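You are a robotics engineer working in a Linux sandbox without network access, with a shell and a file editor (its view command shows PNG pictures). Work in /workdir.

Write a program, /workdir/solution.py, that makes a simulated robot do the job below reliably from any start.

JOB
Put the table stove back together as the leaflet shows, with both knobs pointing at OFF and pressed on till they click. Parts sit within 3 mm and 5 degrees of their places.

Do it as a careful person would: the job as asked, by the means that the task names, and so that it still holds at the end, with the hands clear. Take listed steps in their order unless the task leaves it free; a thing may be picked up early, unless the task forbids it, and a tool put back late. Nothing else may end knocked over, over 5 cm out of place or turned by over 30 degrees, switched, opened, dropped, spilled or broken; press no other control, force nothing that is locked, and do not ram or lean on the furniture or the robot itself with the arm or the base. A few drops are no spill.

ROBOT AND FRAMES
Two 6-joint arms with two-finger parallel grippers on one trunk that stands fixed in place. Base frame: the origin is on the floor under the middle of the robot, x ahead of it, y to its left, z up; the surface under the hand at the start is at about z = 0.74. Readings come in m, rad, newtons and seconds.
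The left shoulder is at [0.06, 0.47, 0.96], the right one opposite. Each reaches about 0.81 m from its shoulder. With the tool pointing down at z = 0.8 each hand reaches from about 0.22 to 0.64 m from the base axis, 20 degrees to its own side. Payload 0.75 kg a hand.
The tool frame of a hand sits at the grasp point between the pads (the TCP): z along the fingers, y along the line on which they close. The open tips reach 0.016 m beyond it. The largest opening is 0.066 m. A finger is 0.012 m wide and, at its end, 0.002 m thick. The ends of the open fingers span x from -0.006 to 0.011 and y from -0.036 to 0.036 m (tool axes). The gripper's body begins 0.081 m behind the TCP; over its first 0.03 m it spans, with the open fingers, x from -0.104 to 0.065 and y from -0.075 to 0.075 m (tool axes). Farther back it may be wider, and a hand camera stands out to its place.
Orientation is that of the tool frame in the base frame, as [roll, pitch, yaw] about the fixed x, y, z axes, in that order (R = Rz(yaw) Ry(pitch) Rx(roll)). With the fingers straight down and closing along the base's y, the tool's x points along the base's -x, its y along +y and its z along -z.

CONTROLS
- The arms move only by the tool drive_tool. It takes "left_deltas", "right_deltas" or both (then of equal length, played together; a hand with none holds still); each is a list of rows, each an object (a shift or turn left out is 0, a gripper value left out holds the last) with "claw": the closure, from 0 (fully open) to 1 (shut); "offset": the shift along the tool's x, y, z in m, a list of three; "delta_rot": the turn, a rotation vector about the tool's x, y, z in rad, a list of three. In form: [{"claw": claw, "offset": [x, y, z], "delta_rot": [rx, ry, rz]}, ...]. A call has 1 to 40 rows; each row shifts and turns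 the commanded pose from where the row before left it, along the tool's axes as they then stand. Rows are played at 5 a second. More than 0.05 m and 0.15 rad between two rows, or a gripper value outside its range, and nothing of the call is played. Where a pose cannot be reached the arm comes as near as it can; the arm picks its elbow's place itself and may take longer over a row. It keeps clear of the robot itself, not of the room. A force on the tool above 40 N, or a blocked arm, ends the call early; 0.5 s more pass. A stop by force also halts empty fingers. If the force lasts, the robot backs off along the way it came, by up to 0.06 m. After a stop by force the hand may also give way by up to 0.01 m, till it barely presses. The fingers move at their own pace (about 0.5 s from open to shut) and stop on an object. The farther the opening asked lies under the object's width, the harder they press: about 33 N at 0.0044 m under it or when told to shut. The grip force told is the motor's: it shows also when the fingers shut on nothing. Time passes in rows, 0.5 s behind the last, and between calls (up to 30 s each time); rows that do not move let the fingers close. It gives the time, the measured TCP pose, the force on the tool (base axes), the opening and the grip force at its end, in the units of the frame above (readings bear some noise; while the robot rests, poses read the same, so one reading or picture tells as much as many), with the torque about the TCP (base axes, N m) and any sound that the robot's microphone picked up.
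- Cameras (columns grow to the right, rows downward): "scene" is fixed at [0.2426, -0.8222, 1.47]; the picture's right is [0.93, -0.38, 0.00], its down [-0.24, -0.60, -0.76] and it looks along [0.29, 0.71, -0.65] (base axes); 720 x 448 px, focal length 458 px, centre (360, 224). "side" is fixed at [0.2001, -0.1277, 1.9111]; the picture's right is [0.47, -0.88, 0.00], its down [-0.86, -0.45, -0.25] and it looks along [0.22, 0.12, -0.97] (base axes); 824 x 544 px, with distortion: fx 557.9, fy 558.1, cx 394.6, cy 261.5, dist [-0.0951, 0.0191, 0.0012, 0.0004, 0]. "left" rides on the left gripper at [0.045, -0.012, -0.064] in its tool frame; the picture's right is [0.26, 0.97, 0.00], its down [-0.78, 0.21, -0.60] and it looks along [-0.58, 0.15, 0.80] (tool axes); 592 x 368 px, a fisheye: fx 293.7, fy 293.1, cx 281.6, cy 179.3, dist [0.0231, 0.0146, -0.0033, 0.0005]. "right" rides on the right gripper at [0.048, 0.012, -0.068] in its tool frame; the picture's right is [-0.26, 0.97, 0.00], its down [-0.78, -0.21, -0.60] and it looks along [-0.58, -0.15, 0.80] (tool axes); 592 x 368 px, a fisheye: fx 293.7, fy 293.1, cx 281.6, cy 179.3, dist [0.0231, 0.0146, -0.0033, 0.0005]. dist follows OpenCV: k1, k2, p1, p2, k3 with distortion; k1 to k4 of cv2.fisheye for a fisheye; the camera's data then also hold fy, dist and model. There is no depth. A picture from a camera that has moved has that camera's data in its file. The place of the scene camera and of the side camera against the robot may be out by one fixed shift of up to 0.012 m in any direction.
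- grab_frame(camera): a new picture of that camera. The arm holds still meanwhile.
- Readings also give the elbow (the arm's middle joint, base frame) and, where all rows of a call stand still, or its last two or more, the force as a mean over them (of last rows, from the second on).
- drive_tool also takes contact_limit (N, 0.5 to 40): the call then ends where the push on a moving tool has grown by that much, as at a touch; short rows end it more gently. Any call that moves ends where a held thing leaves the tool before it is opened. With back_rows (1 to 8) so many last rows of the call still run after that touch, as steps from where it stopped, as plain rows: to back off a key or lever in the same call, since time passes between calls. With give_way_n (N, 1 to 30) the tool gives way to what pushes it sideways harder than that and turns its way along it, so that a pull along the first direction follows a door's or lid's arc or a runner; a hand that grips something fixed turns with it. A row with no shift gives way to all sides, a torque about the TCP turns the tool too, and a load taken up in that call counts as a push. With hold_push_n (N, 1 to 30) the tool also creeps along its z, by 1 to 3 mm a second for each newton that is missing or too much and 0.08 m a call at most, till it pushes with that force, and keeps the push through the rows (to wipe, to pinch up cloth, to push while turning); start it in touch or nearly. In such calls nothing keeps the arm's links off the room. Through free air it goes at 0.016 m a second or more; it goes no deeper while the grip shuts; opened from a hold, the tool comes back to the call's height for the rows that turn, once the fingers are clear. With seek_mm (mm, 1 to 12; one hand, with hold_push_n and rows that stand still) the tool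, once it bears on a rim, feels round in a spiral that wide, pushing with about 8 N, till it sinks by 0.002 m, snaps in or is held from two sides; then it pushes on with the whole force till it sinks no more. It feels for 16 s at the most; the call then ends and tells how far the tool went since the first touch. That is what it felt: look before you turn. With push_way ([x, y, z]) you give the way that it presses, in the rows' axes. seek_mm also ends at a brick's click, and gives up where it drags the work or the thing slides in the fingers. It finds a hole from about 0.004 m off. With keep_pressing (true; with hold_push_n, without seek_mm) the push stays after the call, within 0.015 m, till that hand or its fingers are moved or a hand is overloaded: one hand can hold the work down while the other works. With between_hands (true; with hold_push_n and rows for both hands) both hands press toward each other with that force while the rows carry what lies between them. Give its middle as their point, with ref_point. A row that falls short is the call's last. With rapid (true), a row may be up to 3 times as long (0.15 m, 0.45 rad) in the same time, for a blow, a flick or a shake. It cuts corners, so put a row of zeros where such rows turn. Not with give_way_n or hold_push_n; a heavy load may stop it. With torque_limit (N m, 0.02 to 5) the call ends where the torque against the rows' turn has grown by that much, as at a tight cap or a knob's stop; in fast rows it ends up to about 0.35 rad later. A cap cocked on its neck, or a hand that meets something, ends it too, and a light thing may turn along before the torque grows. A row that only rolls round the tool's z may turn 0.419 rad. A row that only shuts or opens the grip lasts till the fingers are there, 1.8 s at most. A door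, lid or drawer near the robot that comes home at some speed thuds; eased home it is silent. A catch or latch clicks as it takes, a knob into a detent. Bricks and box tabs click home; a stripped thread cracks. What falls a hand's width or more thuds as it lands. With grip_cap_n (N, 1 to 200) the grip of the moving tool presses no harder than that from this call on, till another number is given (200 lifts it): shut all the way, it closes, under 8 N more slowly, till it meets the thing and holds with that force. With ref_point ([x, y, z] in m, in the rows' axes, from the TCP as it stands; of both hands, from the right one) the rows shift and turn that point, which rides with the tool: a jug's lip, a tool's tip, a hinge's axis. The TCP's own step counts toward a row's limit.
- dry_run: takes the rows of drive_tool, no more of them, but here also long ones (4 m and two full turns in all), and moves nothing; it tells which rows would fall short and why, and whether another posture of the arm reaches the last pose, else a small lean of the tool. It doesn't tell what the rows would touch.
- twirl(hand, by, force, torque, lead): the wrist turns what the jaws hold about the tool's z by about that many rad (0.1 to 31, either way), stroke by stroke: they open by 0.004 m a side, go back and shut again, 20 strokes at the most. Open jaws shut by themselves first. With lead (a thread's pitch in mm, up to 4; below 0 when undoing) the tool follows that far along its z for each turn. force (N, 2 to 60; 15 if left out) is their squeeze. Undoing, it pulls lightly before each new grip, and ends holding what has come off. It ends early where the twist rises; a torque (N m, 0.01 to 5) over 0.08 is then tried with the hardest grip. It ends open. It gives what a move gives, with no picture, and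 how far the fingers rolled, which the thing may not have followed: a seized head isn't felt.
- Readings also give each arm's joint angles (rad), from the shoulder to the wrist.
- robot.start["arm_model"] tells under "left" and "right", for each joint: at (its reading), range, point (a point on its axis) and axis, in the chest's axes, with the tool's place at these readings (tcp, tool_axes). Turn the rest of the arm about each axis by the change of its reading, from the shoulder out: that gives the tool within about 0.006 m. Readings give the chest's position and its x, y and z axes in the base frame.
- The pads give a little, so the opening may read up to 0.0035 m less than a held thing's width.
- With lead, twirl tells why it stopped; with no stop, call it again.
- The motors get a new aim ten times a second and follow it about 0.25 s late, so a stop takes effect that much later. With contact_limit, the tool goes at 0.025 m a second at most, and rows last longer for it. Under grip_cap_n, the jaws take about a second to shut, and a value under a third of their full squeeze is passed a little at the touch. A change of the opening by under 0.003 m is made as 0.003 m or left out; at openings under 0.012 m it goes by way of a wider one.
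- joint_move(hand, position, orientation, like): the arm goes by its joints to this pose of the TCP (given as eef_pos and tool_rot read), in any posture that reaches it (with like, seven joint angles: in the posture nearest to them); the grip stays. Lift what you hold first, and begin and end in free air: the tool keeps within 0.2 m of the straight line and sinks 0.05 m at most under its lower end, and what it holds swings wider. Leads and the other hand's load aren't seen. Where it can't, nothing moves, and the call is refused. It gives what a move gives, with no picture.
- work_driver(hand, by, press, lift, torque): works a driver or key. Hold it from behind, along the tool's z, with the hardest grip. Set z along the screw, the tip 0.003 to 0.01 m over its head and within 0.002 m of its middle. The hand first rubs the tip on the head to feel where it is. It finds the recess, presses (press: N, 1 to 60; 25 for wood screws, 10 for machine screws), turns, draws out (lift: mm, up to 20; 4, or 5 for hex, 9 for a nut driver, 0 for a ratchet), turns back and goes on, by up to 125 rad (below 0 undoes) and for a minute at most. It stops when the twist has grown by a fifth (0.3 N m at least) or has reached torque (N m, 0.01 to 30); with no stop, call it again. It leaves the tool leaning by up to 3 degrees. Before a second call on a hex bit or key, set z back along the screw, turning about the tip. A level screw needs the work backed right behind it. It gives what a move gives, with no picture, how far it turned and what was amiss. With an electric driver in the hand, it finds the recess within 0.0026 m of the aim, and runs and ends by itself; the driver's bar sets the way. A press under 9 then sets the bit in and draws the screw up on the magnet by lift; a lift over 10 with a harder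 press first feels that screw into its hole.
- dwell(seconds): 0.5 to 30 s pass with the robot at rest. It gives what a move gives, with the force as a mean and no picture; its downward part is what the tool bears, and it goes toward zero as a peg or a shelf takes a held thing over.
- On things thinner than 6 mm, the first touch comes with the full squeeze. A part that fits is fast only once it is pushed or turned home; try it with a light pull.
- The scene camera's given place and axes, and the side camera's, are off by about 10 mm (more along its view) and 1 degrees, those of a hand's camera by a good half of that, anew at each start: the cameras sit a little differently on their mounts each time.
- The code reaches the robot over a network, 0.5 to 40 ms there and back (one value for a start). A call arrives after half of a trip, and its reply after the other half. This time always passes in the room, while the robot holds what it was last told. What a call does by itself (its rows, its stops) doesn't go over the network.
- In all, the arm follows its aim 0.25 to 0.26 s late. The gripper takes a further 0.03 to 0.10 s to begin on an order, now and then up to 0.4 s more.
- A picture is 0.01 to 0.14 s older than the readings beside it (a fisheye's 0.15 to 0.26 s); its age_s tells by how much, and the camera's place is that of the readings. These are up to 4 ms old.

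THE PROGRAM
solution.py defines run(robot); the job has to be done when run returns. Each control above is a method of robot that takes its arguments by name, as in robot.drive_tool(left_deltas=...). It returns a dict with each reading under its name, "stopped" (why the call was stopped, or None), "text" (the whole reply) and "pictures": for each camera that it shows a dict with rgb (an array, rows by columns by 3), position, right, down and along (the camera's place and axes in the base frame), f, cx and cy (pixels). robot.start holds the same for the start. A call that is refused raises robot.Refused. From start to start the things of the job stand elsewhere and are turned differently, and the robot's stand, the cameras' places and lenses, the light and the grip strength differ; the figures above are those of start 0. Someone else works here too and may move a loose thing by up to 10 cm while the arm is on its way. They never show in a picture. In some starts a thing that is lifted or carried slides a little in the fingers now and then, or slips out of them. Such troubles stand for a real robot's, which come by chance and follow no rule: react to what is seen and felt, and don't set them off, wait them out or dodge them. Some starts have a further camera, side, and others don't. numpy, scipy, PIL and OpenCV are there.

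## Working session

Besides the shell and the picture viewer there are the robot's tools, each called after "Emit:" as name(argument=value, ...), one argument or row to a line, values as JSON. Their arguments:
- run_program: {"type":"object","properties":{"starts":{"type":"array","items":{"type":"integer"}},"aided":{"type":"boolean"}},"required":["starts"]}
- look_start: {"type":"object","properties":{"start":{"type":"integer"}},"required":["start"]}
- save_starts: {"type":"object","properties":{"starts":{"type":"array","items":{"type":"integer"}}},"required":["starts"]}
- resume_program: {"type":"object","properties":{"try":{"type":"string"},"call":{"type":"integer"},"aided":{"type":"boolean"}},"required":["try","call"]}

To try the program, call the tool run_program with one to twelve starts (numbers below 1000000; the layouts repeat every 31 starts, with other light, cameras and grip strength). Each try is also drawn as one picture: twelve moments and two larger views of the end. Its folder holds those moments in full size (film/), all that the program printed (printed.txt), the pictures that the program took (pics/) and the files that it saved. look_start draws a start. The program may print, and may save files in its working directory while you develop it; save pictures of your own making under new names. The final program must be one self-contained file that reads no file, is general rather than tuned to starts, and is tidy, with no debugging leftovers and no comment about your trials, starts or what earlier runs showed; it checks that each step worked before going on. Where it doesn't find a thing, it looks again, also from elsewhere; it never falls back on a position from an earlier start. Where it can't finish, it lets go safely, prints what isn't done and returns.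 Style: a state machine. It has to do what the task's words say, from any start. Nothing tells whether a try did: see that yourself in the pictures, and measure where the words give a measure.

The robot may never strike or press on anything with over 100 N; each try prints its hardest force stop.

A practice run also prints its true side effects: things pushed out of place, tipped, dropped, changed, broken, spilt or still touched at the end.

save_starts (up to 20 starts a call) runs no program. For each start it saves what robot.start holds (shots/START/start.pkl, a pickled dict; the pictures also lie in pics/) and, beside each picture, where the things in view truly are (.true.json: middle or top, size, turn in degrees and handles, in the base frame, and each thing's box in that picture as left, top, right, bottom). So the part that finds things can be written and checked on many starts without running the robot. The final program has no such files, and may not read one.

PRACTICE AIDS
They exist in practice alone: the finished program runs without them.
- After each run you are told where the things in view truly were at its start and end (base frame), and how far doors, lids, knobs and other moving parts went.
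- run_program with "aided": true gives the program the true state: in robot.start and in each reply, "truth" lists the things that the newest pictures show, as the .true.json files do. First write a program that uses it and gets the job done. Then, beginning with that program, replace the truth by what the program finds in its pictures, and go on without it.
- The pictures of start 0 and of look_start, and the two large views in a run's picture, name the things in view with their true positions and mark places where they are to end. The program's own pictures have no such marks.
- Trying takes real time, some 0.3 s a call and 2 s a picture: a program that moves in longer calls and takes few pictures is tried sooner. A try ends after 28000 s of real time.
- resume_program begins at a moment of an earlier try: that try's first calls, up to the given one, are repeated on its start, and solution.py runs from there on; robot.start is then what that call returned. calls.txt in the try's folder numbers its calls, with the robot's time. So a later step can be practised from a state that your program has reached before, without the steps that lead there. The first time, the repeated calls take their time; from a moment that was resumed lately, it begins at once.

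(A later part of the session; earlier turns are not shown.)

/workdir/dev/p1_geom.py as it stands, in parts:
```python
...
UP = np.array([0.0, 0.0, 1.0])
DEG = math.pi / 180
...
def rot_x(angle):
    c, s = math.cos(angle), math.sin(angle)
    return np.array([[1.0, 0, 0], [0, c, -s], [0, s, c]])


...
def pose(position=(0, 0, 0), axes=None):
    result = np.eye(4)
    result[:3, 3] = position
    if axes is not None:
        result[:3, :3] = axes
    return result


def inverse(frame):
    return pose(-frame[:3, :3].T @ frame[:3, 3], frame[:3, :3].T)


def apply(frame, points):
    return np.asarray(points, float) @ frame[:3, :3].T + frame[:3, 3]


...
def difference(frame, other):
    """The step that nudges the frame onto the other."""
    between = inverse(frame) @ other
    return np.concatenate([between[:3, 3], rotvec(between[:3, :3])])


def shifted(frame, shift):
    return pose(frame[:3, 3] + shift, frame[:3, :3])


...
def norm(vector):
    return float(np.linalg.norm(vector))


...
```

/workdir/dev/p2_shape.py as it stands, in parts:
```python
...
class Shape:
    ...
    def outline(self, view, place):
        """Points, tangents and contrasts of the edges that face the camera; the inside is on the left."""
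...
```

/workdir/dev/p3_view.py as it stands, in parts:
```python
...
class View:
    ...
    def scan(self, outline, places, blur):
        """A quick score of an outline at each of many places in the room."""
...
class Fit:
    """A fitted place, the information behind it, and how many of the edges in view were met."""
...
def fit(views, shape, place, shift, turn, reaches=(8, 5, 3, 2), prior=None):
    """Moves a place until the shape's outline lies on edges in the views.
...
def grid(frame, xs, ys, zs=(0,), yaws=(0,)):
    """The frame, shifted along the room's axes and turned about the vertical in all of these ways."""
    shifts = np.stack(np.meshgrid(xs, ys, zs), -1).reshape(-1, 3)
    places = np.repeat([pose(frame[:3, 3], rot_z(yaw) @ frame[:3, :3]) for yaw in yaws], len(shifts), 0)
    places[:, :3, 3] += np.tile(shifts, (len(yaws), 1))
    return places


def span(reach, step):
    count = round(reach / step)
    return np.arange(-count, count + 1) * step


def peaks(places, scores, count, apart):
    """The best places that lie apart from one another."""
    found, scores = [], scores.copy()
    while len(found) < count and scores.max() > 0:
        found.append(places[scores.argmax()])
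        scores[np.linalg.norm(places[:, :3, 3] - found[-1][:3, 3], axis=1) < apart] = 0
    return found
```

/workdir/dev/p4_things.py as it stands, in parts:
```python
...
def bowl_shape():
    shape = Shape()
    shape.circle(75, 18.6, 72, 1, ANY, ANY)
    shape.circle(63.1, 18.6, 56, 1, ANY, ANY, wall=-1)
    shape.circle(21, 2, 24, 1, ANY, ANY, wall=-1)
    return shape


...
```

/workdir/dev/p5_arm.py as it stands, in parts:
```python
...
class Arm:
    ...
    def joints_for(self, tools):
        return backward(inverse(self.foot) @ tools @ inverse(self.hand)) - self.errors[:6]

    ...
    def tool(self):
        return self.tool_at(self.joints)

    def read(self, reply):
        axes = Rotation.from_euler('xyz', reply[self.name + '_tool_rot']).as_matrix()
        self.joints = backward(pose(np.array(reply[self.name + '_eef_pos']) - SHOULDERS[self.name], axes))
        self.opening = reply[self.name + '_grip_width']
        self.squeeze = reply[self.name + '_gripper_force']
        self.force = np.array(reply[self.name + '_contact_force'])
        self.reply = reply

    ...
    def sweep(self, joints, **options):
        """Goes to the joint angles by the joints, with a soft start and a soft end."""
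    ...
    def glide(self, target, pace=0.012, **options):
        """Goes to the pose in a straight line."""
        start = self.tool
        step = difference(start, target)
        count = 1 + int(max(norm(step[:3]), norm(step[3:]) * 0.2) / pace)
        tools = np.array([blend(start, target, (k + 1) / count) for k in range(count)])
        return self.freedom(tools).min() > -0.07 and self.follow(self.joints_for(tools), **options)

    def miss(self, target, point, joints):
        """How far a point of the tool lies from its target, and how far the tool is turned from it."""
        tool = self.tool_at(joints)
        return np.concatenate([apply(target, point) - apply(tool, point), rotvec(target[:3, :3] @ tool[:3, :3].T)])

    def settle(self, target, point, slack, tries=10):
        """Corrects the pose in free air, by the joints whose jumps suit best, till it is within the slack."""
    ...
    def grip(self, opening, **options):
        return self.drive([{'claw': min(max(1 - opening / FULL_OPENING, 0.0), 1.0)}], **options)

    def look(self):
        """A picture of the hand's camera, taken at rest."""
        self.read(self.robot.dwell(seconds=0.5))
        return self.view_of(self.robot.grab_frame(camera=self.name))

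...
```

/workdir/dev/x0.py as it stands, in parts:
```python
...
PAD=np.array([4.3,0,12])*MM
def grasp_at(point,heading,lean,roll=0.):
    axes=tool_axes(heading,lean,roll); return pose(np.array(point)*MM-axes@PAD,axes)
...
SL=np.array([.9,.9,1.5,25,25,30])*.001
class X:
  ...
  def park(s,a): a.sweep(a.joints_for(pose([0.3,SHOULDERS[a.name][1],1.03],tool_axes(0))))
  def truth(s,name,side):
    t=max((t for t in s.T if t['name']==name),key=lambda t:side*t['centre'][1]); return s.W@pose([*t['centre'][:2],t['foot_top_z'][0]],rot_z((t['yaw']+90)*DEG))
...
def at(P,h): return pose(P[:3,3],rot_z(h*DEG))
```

View /workdir/pics/z.png

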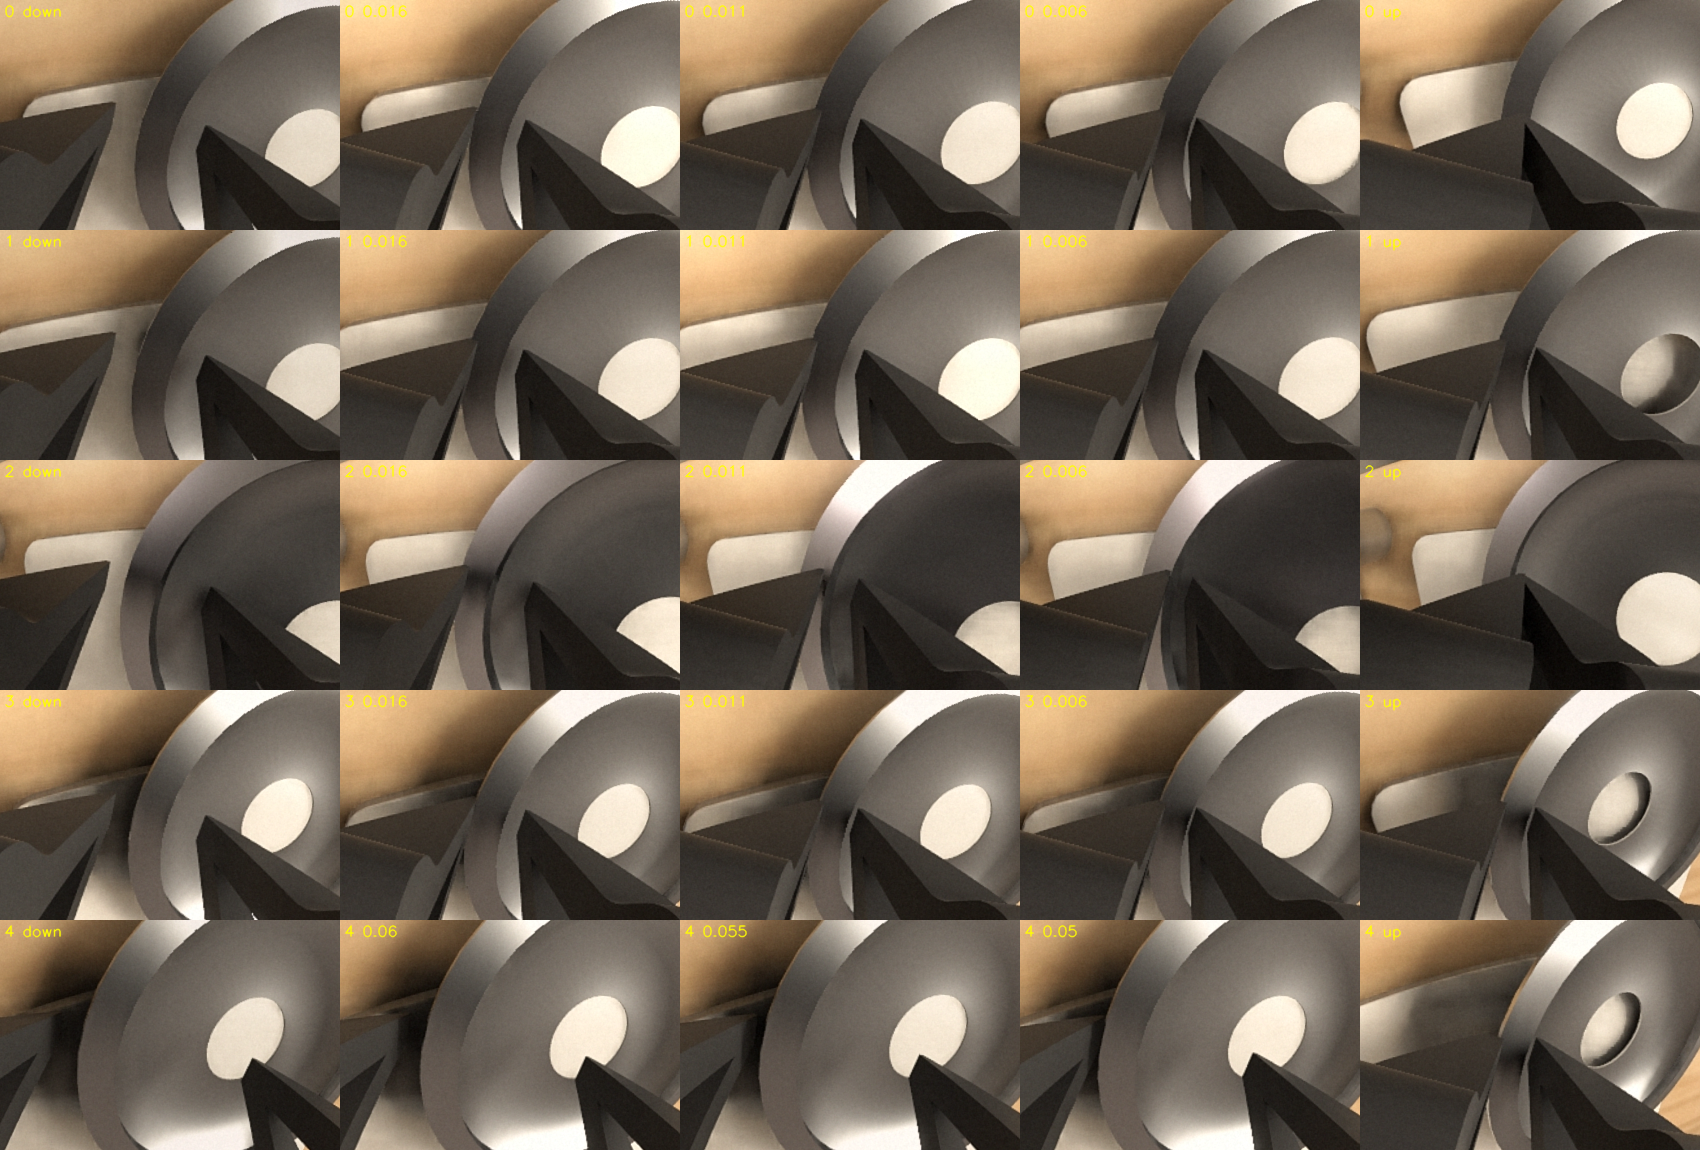

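```bash
cd /workdir/dev; cat > ex8.py <<'E'
def quiet(x,v,shape,P,reach,turn,zr=.004):
    G=grid(P,span(reach,.0015),span(reach,.0015),span(zr,.002)); st=peaks(G,v.scan(shape.outline(v,P),G,2),3,.003)
    return max((fit([v],shape,p,.008,np.array(turn),(10,8,6,4,3,2,2),P) for p in st),key=lambda f:f.met,default=Fit(P))
def run(robot):
  x=X(robot); L,R=x.arms; sh=bowl_shape()
  try:
   for a,g,lean in ((L,1,0),(R,-1,20)):
    P=home=x.truth('drip bowl',g)
    for roll,zt in itertools.product((0,10,20,30),(16.5,14.5,12.5)):
        roll*=DEG; drop=4*math.cos(lean*DEG)+5*math.sin(lean*DEG)
        G=grasp_at((0,-68,zt+drop*math.cos(roll)-5*math.sin(roll)),0,lean*DEG,0); c=apply(G,PAD); G=pose(c,rot_x(roll))@pose(-c)@G
        P=at(P,0); T=P@G; back=pose([0,0,-.05]); a.grip(.028)
        if norm(a.tool[:3,3]-T[:3,3])>.12: a.sweep(a.joints_for(shifted(T@back,.08*UP)))
        a.glide(T@back); f=quiet(x,a.look(),sh,P,.03,(.02,.02,.01)); P=at(f.place,0); T=P@G; z0=P[2,3]
        if f.quality<.6: print('lost',f.quality); break
        a.glide(T@pose([0,0,-.012])); a.glide(T,.004); a.settle(T,PAD,SL*[1.5,1.5,.6,1,1,1],5); m=a.miss(T,PAD,a.joints)*1000
        a.grip(0); w=a.opening; Gm=inverse(P)@a.tool; U=a.tool; a.glide(shifted(U,.05*UP),.006); w2=a.opening
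        o=f'{a.name[0]} r{roll/DEG:.0f} z{zt} m{m[2]:.1f} w {w*1e3:.1f} {w2*1e3:.1f}'
        if w2>.002:
            for d in (.04,-.04): a.glide(shifted(a.tool,[0,d,abs(d)*np.sign(d)]),.03)
            v=x.look(a,o); E=a.tool@inverse(Gm); c=apply(E,[0,-.068,.0186])
            f=max((quiet(x,v,sh,pose(c,rot_x(t*DEG))@pose(-c)@E,.003,(.2,.1,.01)) for t in (5,-5,-15,-25)),key=lambda f:f.met); d=difference(E,f.place)
            o+=f' {a.opening*1e3:.1f} q{f.quality:.2f} tilt {d[3]/DEG:.1f} {d[4]/DEG:.1f} rim {apply(inverse(E)@f.place,[0,-.068,.0186])*1e3-[0,-68,18.6]}'
            a.glide(shifted(at(home,0)@Gm,.02*UP)); a.glide(shifted(at(home,0)@Gm,.001*UP),.005); P=home
            a.grip(.028); a.glide(a.tool@back)
        print(o)
    a.glide(shifted(a.tool,.08*UP)); x.park(a)
  finally: pickle.dump(x.log,open('log.pkl','wb'))
E
./mk.sh p1_geom.py p2_shape.py p3_view.py p4_things.py p5_arm.py p6_room.py x0.py ex8.py
```

```text
(no output)
```

Emit:
run_program(
  starts=[21],
  aided=true,
)

```text
start 21: the program ran to its end; ended at 503 s after 370 calls; force stops 6, the hardest at 44 N; side effects: none; picture: runs/014_start21/film.png
truly, at the start (base frame, m): table stove middle [0.56, 0.0, 0.782], turned -90.0 degrees; drip bowl middle [0.459, 0.364, 0.757], turned -85.0 degrees; pan support middle [0.678, 0.435, 0.765], turned 129.0 degrees; small burner middle [0.335, 0.236, 0.76], turned 128.0 degrees; small burner cap middle [0.363, 0.096, 0.755], turned -89.0 degrees; drip bowl middle [0.41, -0.365, 0.757], turned -90.0 degrees; pan support middle [0.598, -0.365, 0.767], turned -45.0 degrees; large burner middle [0.33, -0.176, 0.768], turned 2.0 degrees; large burner cap middle [0.366, -0.084, 0.755], turned -89.0 degrees;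 stove knob middle [0.364, 0.037, 0.762], turned -124.0 degrees; stove knob middle [0.365, -0.025, 0.762], turned -54.0 degrees; narrow white board middle [0.365, 0.006, 0.744], turned -89.0 degrees; long grey board middle [0.51, -0.365, 0.744], turned -90.0 degrees; long white board middle [0.527, 0.373, 0.744], turned -87.0 degrees
truly, at the end (base frame, m): table stove middle [0.56, 0.0, 0.782], turned -90.0 degrees; drip bowl middle [0.461, 0.37, 0.757], turned -73.0 degrees; pan support middle [0.678, 0.435, 0.765], turned 129.0 degrees; small burner middle [0.335, 0.236, 0.76], turned 128.0 degrees; small burner cap middle [0.363, 0.096, 0.755], turned -89.0 degrees; drip bowl middle [0.419, -0.368, 0.757], turned -76.0 degrees; pan support middle [0.598, -0.365, 0.767], turned -45.0 degrees; large burner middle [0.33, -0.176, 0.768], turned 2.0 degrees; large burner cap middle [0.366, -0.084, 0.755], turned -89.0 degrees; stove knob middle [0.364, 0.037, 0.762], turned -124.0 degrees; stove knob middle [0.365, -0.025, 0.762], turned -54.0 degrees; white cake box right front ear middle [0.411, 0.649, 0.741], turned to -0.0 degrees (shut 90.0, open 0.0); long grey board middle [0.51, -0.365, 0.744], turned -90.0 degrees; long white board middle [0.527, 0.373, 0.744], turned -87.0 degrees; white cake box right side middle [0.518, 0.649, 0.741], turned to -0.0 degrees (shut 90.0, open 0.0); white cake box inner wall middle [0.358, 0.76, 0.741], turned to -0.0 degrees (shut 90.0, open 0.0)
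truly, parts that move: white cake box right side turns from 90 (shut) to 0 (open) degrees: -0 at the start, -0 to -0 on the way, -0 at the end; white cake box right front ear turns from 90 (shut) to 0 (open) degrees: -0 at the start, -0 to -0 on the way, -0 at the end; white cake box inner wall turns from 90 (shut) to 0 (open) degrees: -0 at the start, -0 to -0 on the way, -0 at the end; white cake box right back ear turns from 90 (shut) to 0 (open) degrees: 0 at the start, 0 to 0 on the way, 0 at the end
l r0 z16.5 m-0.6 w 9.7 0.0
l r0 z14.5 m0.4 w 9.7 9.7 9.7 q0.91 tilt 0.1 -0.1 rim [ 0.2 -4.   0.5]
l r0 z12.5 m0.9 w 15.9 9.7 9.7 q0.66 tilt -2.2 -1.0 rim [ 0.7 -1.5 -6.2]
l r10 z16.5 m-0.6 w 9.6 9.5 9.5 q0.91 tilt 0.5 -0.0 rim [-0.2 -0.7 -0.7]
l r10 z14.5 m0.4 w 12.3 0.0
l r10 z12.5 m0.1 w 12.6 0.0
l r20 z16.5 m-0.1 w 9.4 0.0
l r20 z14.5 m-0.3 w 11.4 7.8 7.5 q0.81 tilt -26.0 0.2 rim [-0.4  1.2  0.8]
l r20 z12.5 m-0.2 w 12.3 6.8 6.5 q0.79 tilt -27.7 -0.3 rim [-1.  -0.7  1.9]
l r30 z16.5 m-20.3 w 0.0 0.0
l r30 z14.5 m-13.3 w 0.0 0.0
l r30 z12.5 m-12.0 w 0.0 0.0
r r0 z16.5 m0.4 w 0.0 0.0
r r0 z14.5 m0.2 w 9.6 0.0
r r0 z12.5 m0.2 w 15.3 0.0
r r10 z16.5 m-0.1 w 9.4 0.0
r r10 z14.5 m-0.5 w 12.0 9.5 9.5 q0.72 tilt -2.8 -0.0 rim [ 0.7  1.7 -2.1]
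r r10 z12.5 m-0.7 w 13.7 8.5 0.0 q0.27 tilt 3.1 3.3 rim [  9.8  -1.7 -11.5]
r r20 z16.5 m-0.5 w 9.4 0.0
r r20 z14.5 m0.0 w 10.9 0.0
r r20 z12.5 m-0.3 w 12.0 7.8 7.5 q0.80 tilt -26.6 -0.4 rim [ 0.  -0.   1.2]
r r30 z16.5 m0.1 w 9.7 6.1 6.0 q0.74 tilt -26.8 -1.4 rim [ 0.6  0.5 -0.1]
r r30 z14.5 m0.4 w 9.9 6.1 6.1 q0.84 tilt -27.1 -0.2 rim [ 3.3  2.9 -4.1]
r r30 z12.5 m0.6 w 10.1 6.2 6.4 q0.82 tilt -25.7 -0.4 rim [ 3.5  0.5 -1.1]
```

```bash
cd /workdir/dev; cat > ex8.py <<'E'
def quiet(x,v,shape,P,reach,turn,zr=.004):
    G=grid(P,span(reach,.0015),span(reach,.0015),span(zr,.002)); st=peaks(G,v.scan(shape.outline(v,P),G,2),3,.003)
    return max((fit([v],shape,p,.008,np.array(turn),(10,8,6,4,3,2,2),P) for p in st),key=lambda f:f.met,default=Fit(P))
def run(robot):
  x=X(robot); L,R=x.arms; sh=bowl_shape()
  try:
   for a,g,roll,cap in ((L,1,0,14),(R,-1,6,200)):
    P=home=x.truth('drip bowl',g); roll*=DEG
    for zt in (17.5,16.5,16,15.5,15,14.5,14,13.5,12.5,11):
        G=grasp_at((0,-68,zt+4-5*math.sin(roll)),0,0,roll)
        P=at(P,0); T=P@G; back=pose([0,0,-.04]); a.grip(.024)
        if norm(a.tool[:3,3]-T[:3,3])>.12: a.sweep(a.joints_for(shifted(T@back,.08*UP)))
        a.glide(T@back); f=quiet(x,a.look(),sh,P,.03,(.02,.02,.01)); P=at(f.place,0); T=P@G
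        if f.quality<.6: print('lost',f.quality); break
        a.glide(T@pose([0,0,-.012])); a.glide(T,.004); a.settle(T,PAD,SL*[1.5,1.5,.6,1,1,1],5)
        tip=lambda P:apply(inverse(P)@a.tool,[.0046,a.opening/2,.016])*1e3
        a.grip(0,grip_cap_n=3); v=x.look(a,f'{a.name}{zt}'); f=fit([v],sh,P,.004,np.array([.01,.01,.01]),(10,8,6,4,3,2,2)); t=tip(f.place)
        o=f'{a.name[0]} z{zt} read{tip(P)[2]:.1f} seen r{-t[1]:.1f} z{t[2]:.1f} q{f.quality:.2f} w {a.opening*1e3:.1f}/{a.squeeze:.0f}'
        a.grip(0,grip_cap_n=cap); a.read(robot.dwell(seconds=.5)); o+=f' {a.opening*1e3:.1f}/{a.squeeze:.0f} z{tip(P)[2]:.1f} up'; Gm=inverse(f.place)@a.tool; U=a.tool
        for h in (.004,.012,.07):
            a.glide(shifted(U,h*UP),.002 if h<.02 else .008); o+=f' {a.opening*1e3:.1f}'
            if a.opening<.002: break
        if a.opening>.002:
            for d in (.04,-.04): a.glide(shifted(a.tool,[0,d,d]),.03)
            v=x.look(a,o); E=a.tool@inverse(Gm); c=apply(E,[0,-.068,.0186])
            f=max((quiet(x,v,sh,pose(c,rot_x(t*DEG))@pose(-c)@E,.003,(.2,.1,.01)) for t in (5,-5,-15,-25)),key=lambda f:f.met); d=difference(E,f.place)
            o+=f' {a.opening*1e3:.1f} q{f.quality:.2f} tilt {d[3]/DEG:.1f} {d[4]/DEG:.1f} z{tip(f.place)[2]:.1f}'
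            a.glide(shifted(at(home,0)@Gm,.02*UP)); a.glide(shifted(at(home,0)@Gm,.001*UP),.005); P=home
            a.grip(.024,grip_cap_n=200); a.glide(a.tool@back)
        else: a.grip(.024,grip_cap_n=200)
        print(o)
    a.glide(shifted(a.tool,.08*UP)); x.park(a)
  finally: pickle.dump(x.log,open('log.pkl','wb'))
E
./mk.sh p1_geom.py p2_shape.py p3_view.py p4_things.py p5_arm.py p6_room.py x0.py ex8.py
```

```text
(no output)
```

Emit:
run_program(
  starts=[0],
  aided=true,
)

```text
start 0: the program ran to its end; ended at 514 s after 421 calls; force stops 0; side effects: none; picture: runs/015_start0/film.png
truly, at the start (base frame, m): table stove middle [0.51, 0.0, 0.782], turned -90.0 degrees; drip bowl middle [0.347, 0.428, 0.757], turned 95.0 degrees; pan support middle [0.583, 0.419, 0.767], turned 115.0 degrees; small burner middle [0.328, 0.196, 0.768], turned -175.0 degrees; small burner cap middle [0.281, 0.108, 0.755], turned -98.0 degrees; drip bowl middle [0.37, -0.421, 0.757], turned 103.0 degrees; pan support middle [0.645, -0.341, 0.767], turned -179.0 degrees; large burner middle [0.308, -0.199, 0.768], turned -23.0 degrees; large burner cap middle [0.315, -0.09, 0.755], turned -90.0 degrees; stove knob middle [0.315, 0.031, 0.762], turned -125.0 degrees; stove knob middle [0.315, -0.031, 0.762], turned -55.0 degrees; narrow white board middle [0.315, 0.0, 0.744], turned -90.0 degrees; long grey board middle [0.488, -0.358, 0.744], turned -90.0 degrees
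truly, at the end (base frame, m): table stove middle [0.51, 0.0, 0.782], turned -90.0 degrees; drip bowl middle [0.327, 0.433, 0.757], turned 105.0 degrees; pan support middle [0.583, 0.419, 0.767], turned 115.0 degrees; small burner middle [0.328, 0.196, 0.768], turned -175.0 degrees; small burner cap middle [0.281, 0.108, 0.755], turned -98.0 degrees; drip bowl middle [0.372, -0.417, 0.757], turned 104.0 degrees; pan support middle [0.645, -0.341, 0.767], turned -179.0 degrees; large burner middle [0.308, -0.199, 0.768], turned -23.0 degrees; large burner cap middle [0.315, -0.09, 0.755], turned -90.0 degrees; stove knob middle [0.315, 0.031, 0.762], turned -125.0 degrees; stove knob middle [0.315, -0.031, 0.762], turned -55.0 degrees; long white board middle [0.462, 0.403, 0.744], turned -97.0 degrees; white cake box right front ear middle [0.361, 0.649, 0.741], turned to -0.0 degrees (shut 90.0, open 0.0); long grey board middle [0.488, -0.358, 0.744], turned -90.0 degrees; white cake box right side middle [0.468, 0.649, 0.741], turned to -0.0 degrees (shut 90.0, open 0.0); folded orange t-shirt middle [0.605, -0.575, 0.771], turned -89.0 degrees
truly, parts that move: white cake box right front ear turns from 90 (shut) to 0 (open) degrees: -0 at the start, -0 to -0 on the way, -0 at the end; white cake box right side turns from 90 (shut) to 0 (open) degrees: -0 at the start, -0 to -0 on the way, -0 at the end; white cake box inner wall turns from 90 (shut) to 0 (open) degrees: -0 at the start, -0 to -0 on the way, -0 at the end
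l z17.5 read17.3 seen r61.2 z22.1 q0.25 w 10.6/2 9.9/17 z17.3 up 9.9 0.0
l z16.5 read15.7 seen r58.4 z15.7 q0.77 w 13.5/4 12.9/14 z15.8 up 9.9 9.9 0.0
l z16 read17.5 seen r61.4 z17.4 q0.67 w 10.2/12 9.9/19 z17.5 up 9.9 0.0
l z15.5 read14.9 seen r57.6 z15.0 q0.73 w 13.9/4 13.9/12 z14.9 up 10.2 10.2 0.0
l z15 read13.7 seen r56.5 z13.3 q0.72 w 15.2/4 14.9/12 z13.7 up 0.0
l z14.5 read13.7 seen r57.1 z14.2 q0.79 w 14.9/4 14.5/13 z13.7 up 0.0
l z14 read15.1 seen r57.6 z15.1 q0.72 w 13.9/4 9.9/18 z17.0 up 9.9 0.0
l z13.5 read12.4 seen r55.4 z12.6 q0.73 w 16.2/4 15.8/12 z12.4 up 10.2 10.2 0.0
l z12.5 read13.3 seen r56.1 z13.3 q0.75 w 15.5/4 14.5/12 z14.0 up 10.2 10.2 0.0
l z11 read10.4 seen r54.1 z10.4 q0.70 w 17.8/3 17.5/12 z10.4 up 10.2 10.2 0.0
r z17.5 read17.1 seen r62.0 z17.9 q0.87 w 9.9/14 9.6/33 z16.9 up 9.6 9.6 9.6 9.6 q0.52 tilt -3.7 0.1 z15.0
r z16.5 read15.7 seen r58.6 z16.0 q0.84 w 13.5/2 9.6/33 z15.6 up 0.0
r z16 read16.6 seen r58.9 z16.7 q0.86 w 12.9/2 9.6/33 z17.2 up 9.6 9.6 9.6 9.6 q0.48 tilt -3.3 -1.2 z21.2
r z15.5 read15.5 seen r58.0 z15.8 q0.81 w 13.9/3 12.9/33 z15.5 up 9.6 9.6 9.6 9.6 q0.56 tilt -2.7 0.2 z15.5
r z15 read14.6 seen r57.5 z15.1 q0.81 w 14.2/4 13.2/33 z14.6 up 9.6 9.6 0.0
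r z14.5 read15.0 seen r57.4 z14.9 q0.85 w 14.2/3 12.5/33 z15.9 up 9.6 9.6 9.6 9.6 q0.59 tilt -4.4 -0.1 z15.3
r z14 read15.6 seen r57.8 z15.7 q0.83 w 13.9/4 9.6/33 z16.5 up 9.6 9.6 9.6 9.6 q0.56 tilt -2.7 0.0 z15.6
r z13.5 read13.1 seen r56.3 z13.2 q0.81 w 15.5/4 14.2/33 z13.2 up 9.6 9.6 0.0
r z12.5 read13.2 seen r56.0 z13.1 q0.79 w 15.5/5 14.5/33 z13.1 up 9.6 9.6 9.6 9.6 q0.82 tilt -0.4 -0.4 z17.9
r z11 read12.6 seen r55.4 z12.6 q0.83 w 15.8/4 14.2/33 z13.2 up 9.6 9.6 9.6 9.6 q0.56 tilt -2.6 0.4 z15.3
```

```bash
cd /workdir/dev; ls -la; cat mk.sh
```

```text
total 412
drwxr-xr-x 2 agent agent   4096 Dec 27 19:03 .
drwxr-xr-x 8 agent agent   4096 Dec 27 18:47 ..
-rw-r--r-- 1 agent agent   1675 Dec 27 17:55 base0.py
-rw-r--r-- 1 agent agent   1655 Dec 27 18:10 bundle.py
-rw-r--r-- 1 agent agent   1804 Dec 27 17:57 cam0.py
-rw-r--r-- 1 agent agent   1215 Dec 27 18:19 dbg.py
-rw-r--r-- 1 agent agent   1476 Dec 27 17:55 ex1.py
-rw-r--r-- 1 agent agent   1415 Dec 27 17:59 ex2.py
-rw-r--r-- 1 agent agent   1958 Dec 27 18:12 ex3.py
-rw-r--r-- 1 agent agent   1074 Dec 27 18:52 ex4.py
-rw-r--r-- 1 agent agent   1108 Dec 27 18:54 ex5.py
-rw-r--r-- 1 agent agent   3020 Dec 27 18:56 ex6.py
-rw-r--r-- 1 agent agent   6556 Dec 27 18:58 ex7.py
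-rw-r--r-- 1 agent agent   2391 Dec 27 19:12 ex8.py
-rw-r--r-- 1 agent agent   3098 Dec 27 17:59 k0.py
-rw-r--r-- 1 agent agent   1423 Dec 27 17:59 kin0.py
-rwxr-xr-x 1 agent agent     92 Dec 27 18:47 mk.sh
-rw-r--r-- 1 agent agent  10425 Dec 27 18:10 mounts.pkl
-rw-r--r-- 1 agent agent  10425 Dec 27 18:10 mounts2.pkl
-rw-r--r-- 1 agent agent   2697 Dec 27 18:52 p1_geom.py
-rw-r--r-- 1 agent agent   6103 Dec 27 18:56 p2_shape.py
-rw-r--r-- 1 agent agent  10555 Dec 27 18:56 p3_view.py
-rw-r--r-- 1 agent agent   2322 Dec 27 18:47 p4_things.py
-rw-r--r-- 1 agent agent   9733 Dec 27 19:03 p5_arm.py
-rw-r--r-- 1 agent agent   4328 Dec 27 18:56 p6_room.py
-rw-r--r-- 1 agent agent    697 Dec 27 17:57 sheet.py
-rw-r--r-- 1 agent agent 218106 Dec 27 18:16 stovefit.pkl
-rw-r--r-- 1 agent agent   3599 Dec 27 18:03 t_fing.py
-rw-r--r-- 1 agent agent   2192 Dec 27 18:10 t_fing2.py
-rw-r--r-- 1 agent agent   1915 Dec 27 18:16 t_kin.py
-rw-r--r-- 1 agent agent   3291 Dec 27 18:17 t_kin2.py
-rw-r--r-- 1 agent agent   4153 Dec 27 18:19 t_shapes.py
-rw-r--r-- 1 agent agent   2920 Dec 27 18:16 t_stove.py
-rw-r--r-- 1 agent agent   5720 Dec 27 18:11 v0.py
-rw-r--r-- 1 agent agent   5434 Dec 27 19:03 x0.py
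#!/bin/bash
cd /workdir/dev; cat "$@" > ../solution.py; python -m py_compile ../solution.py
```

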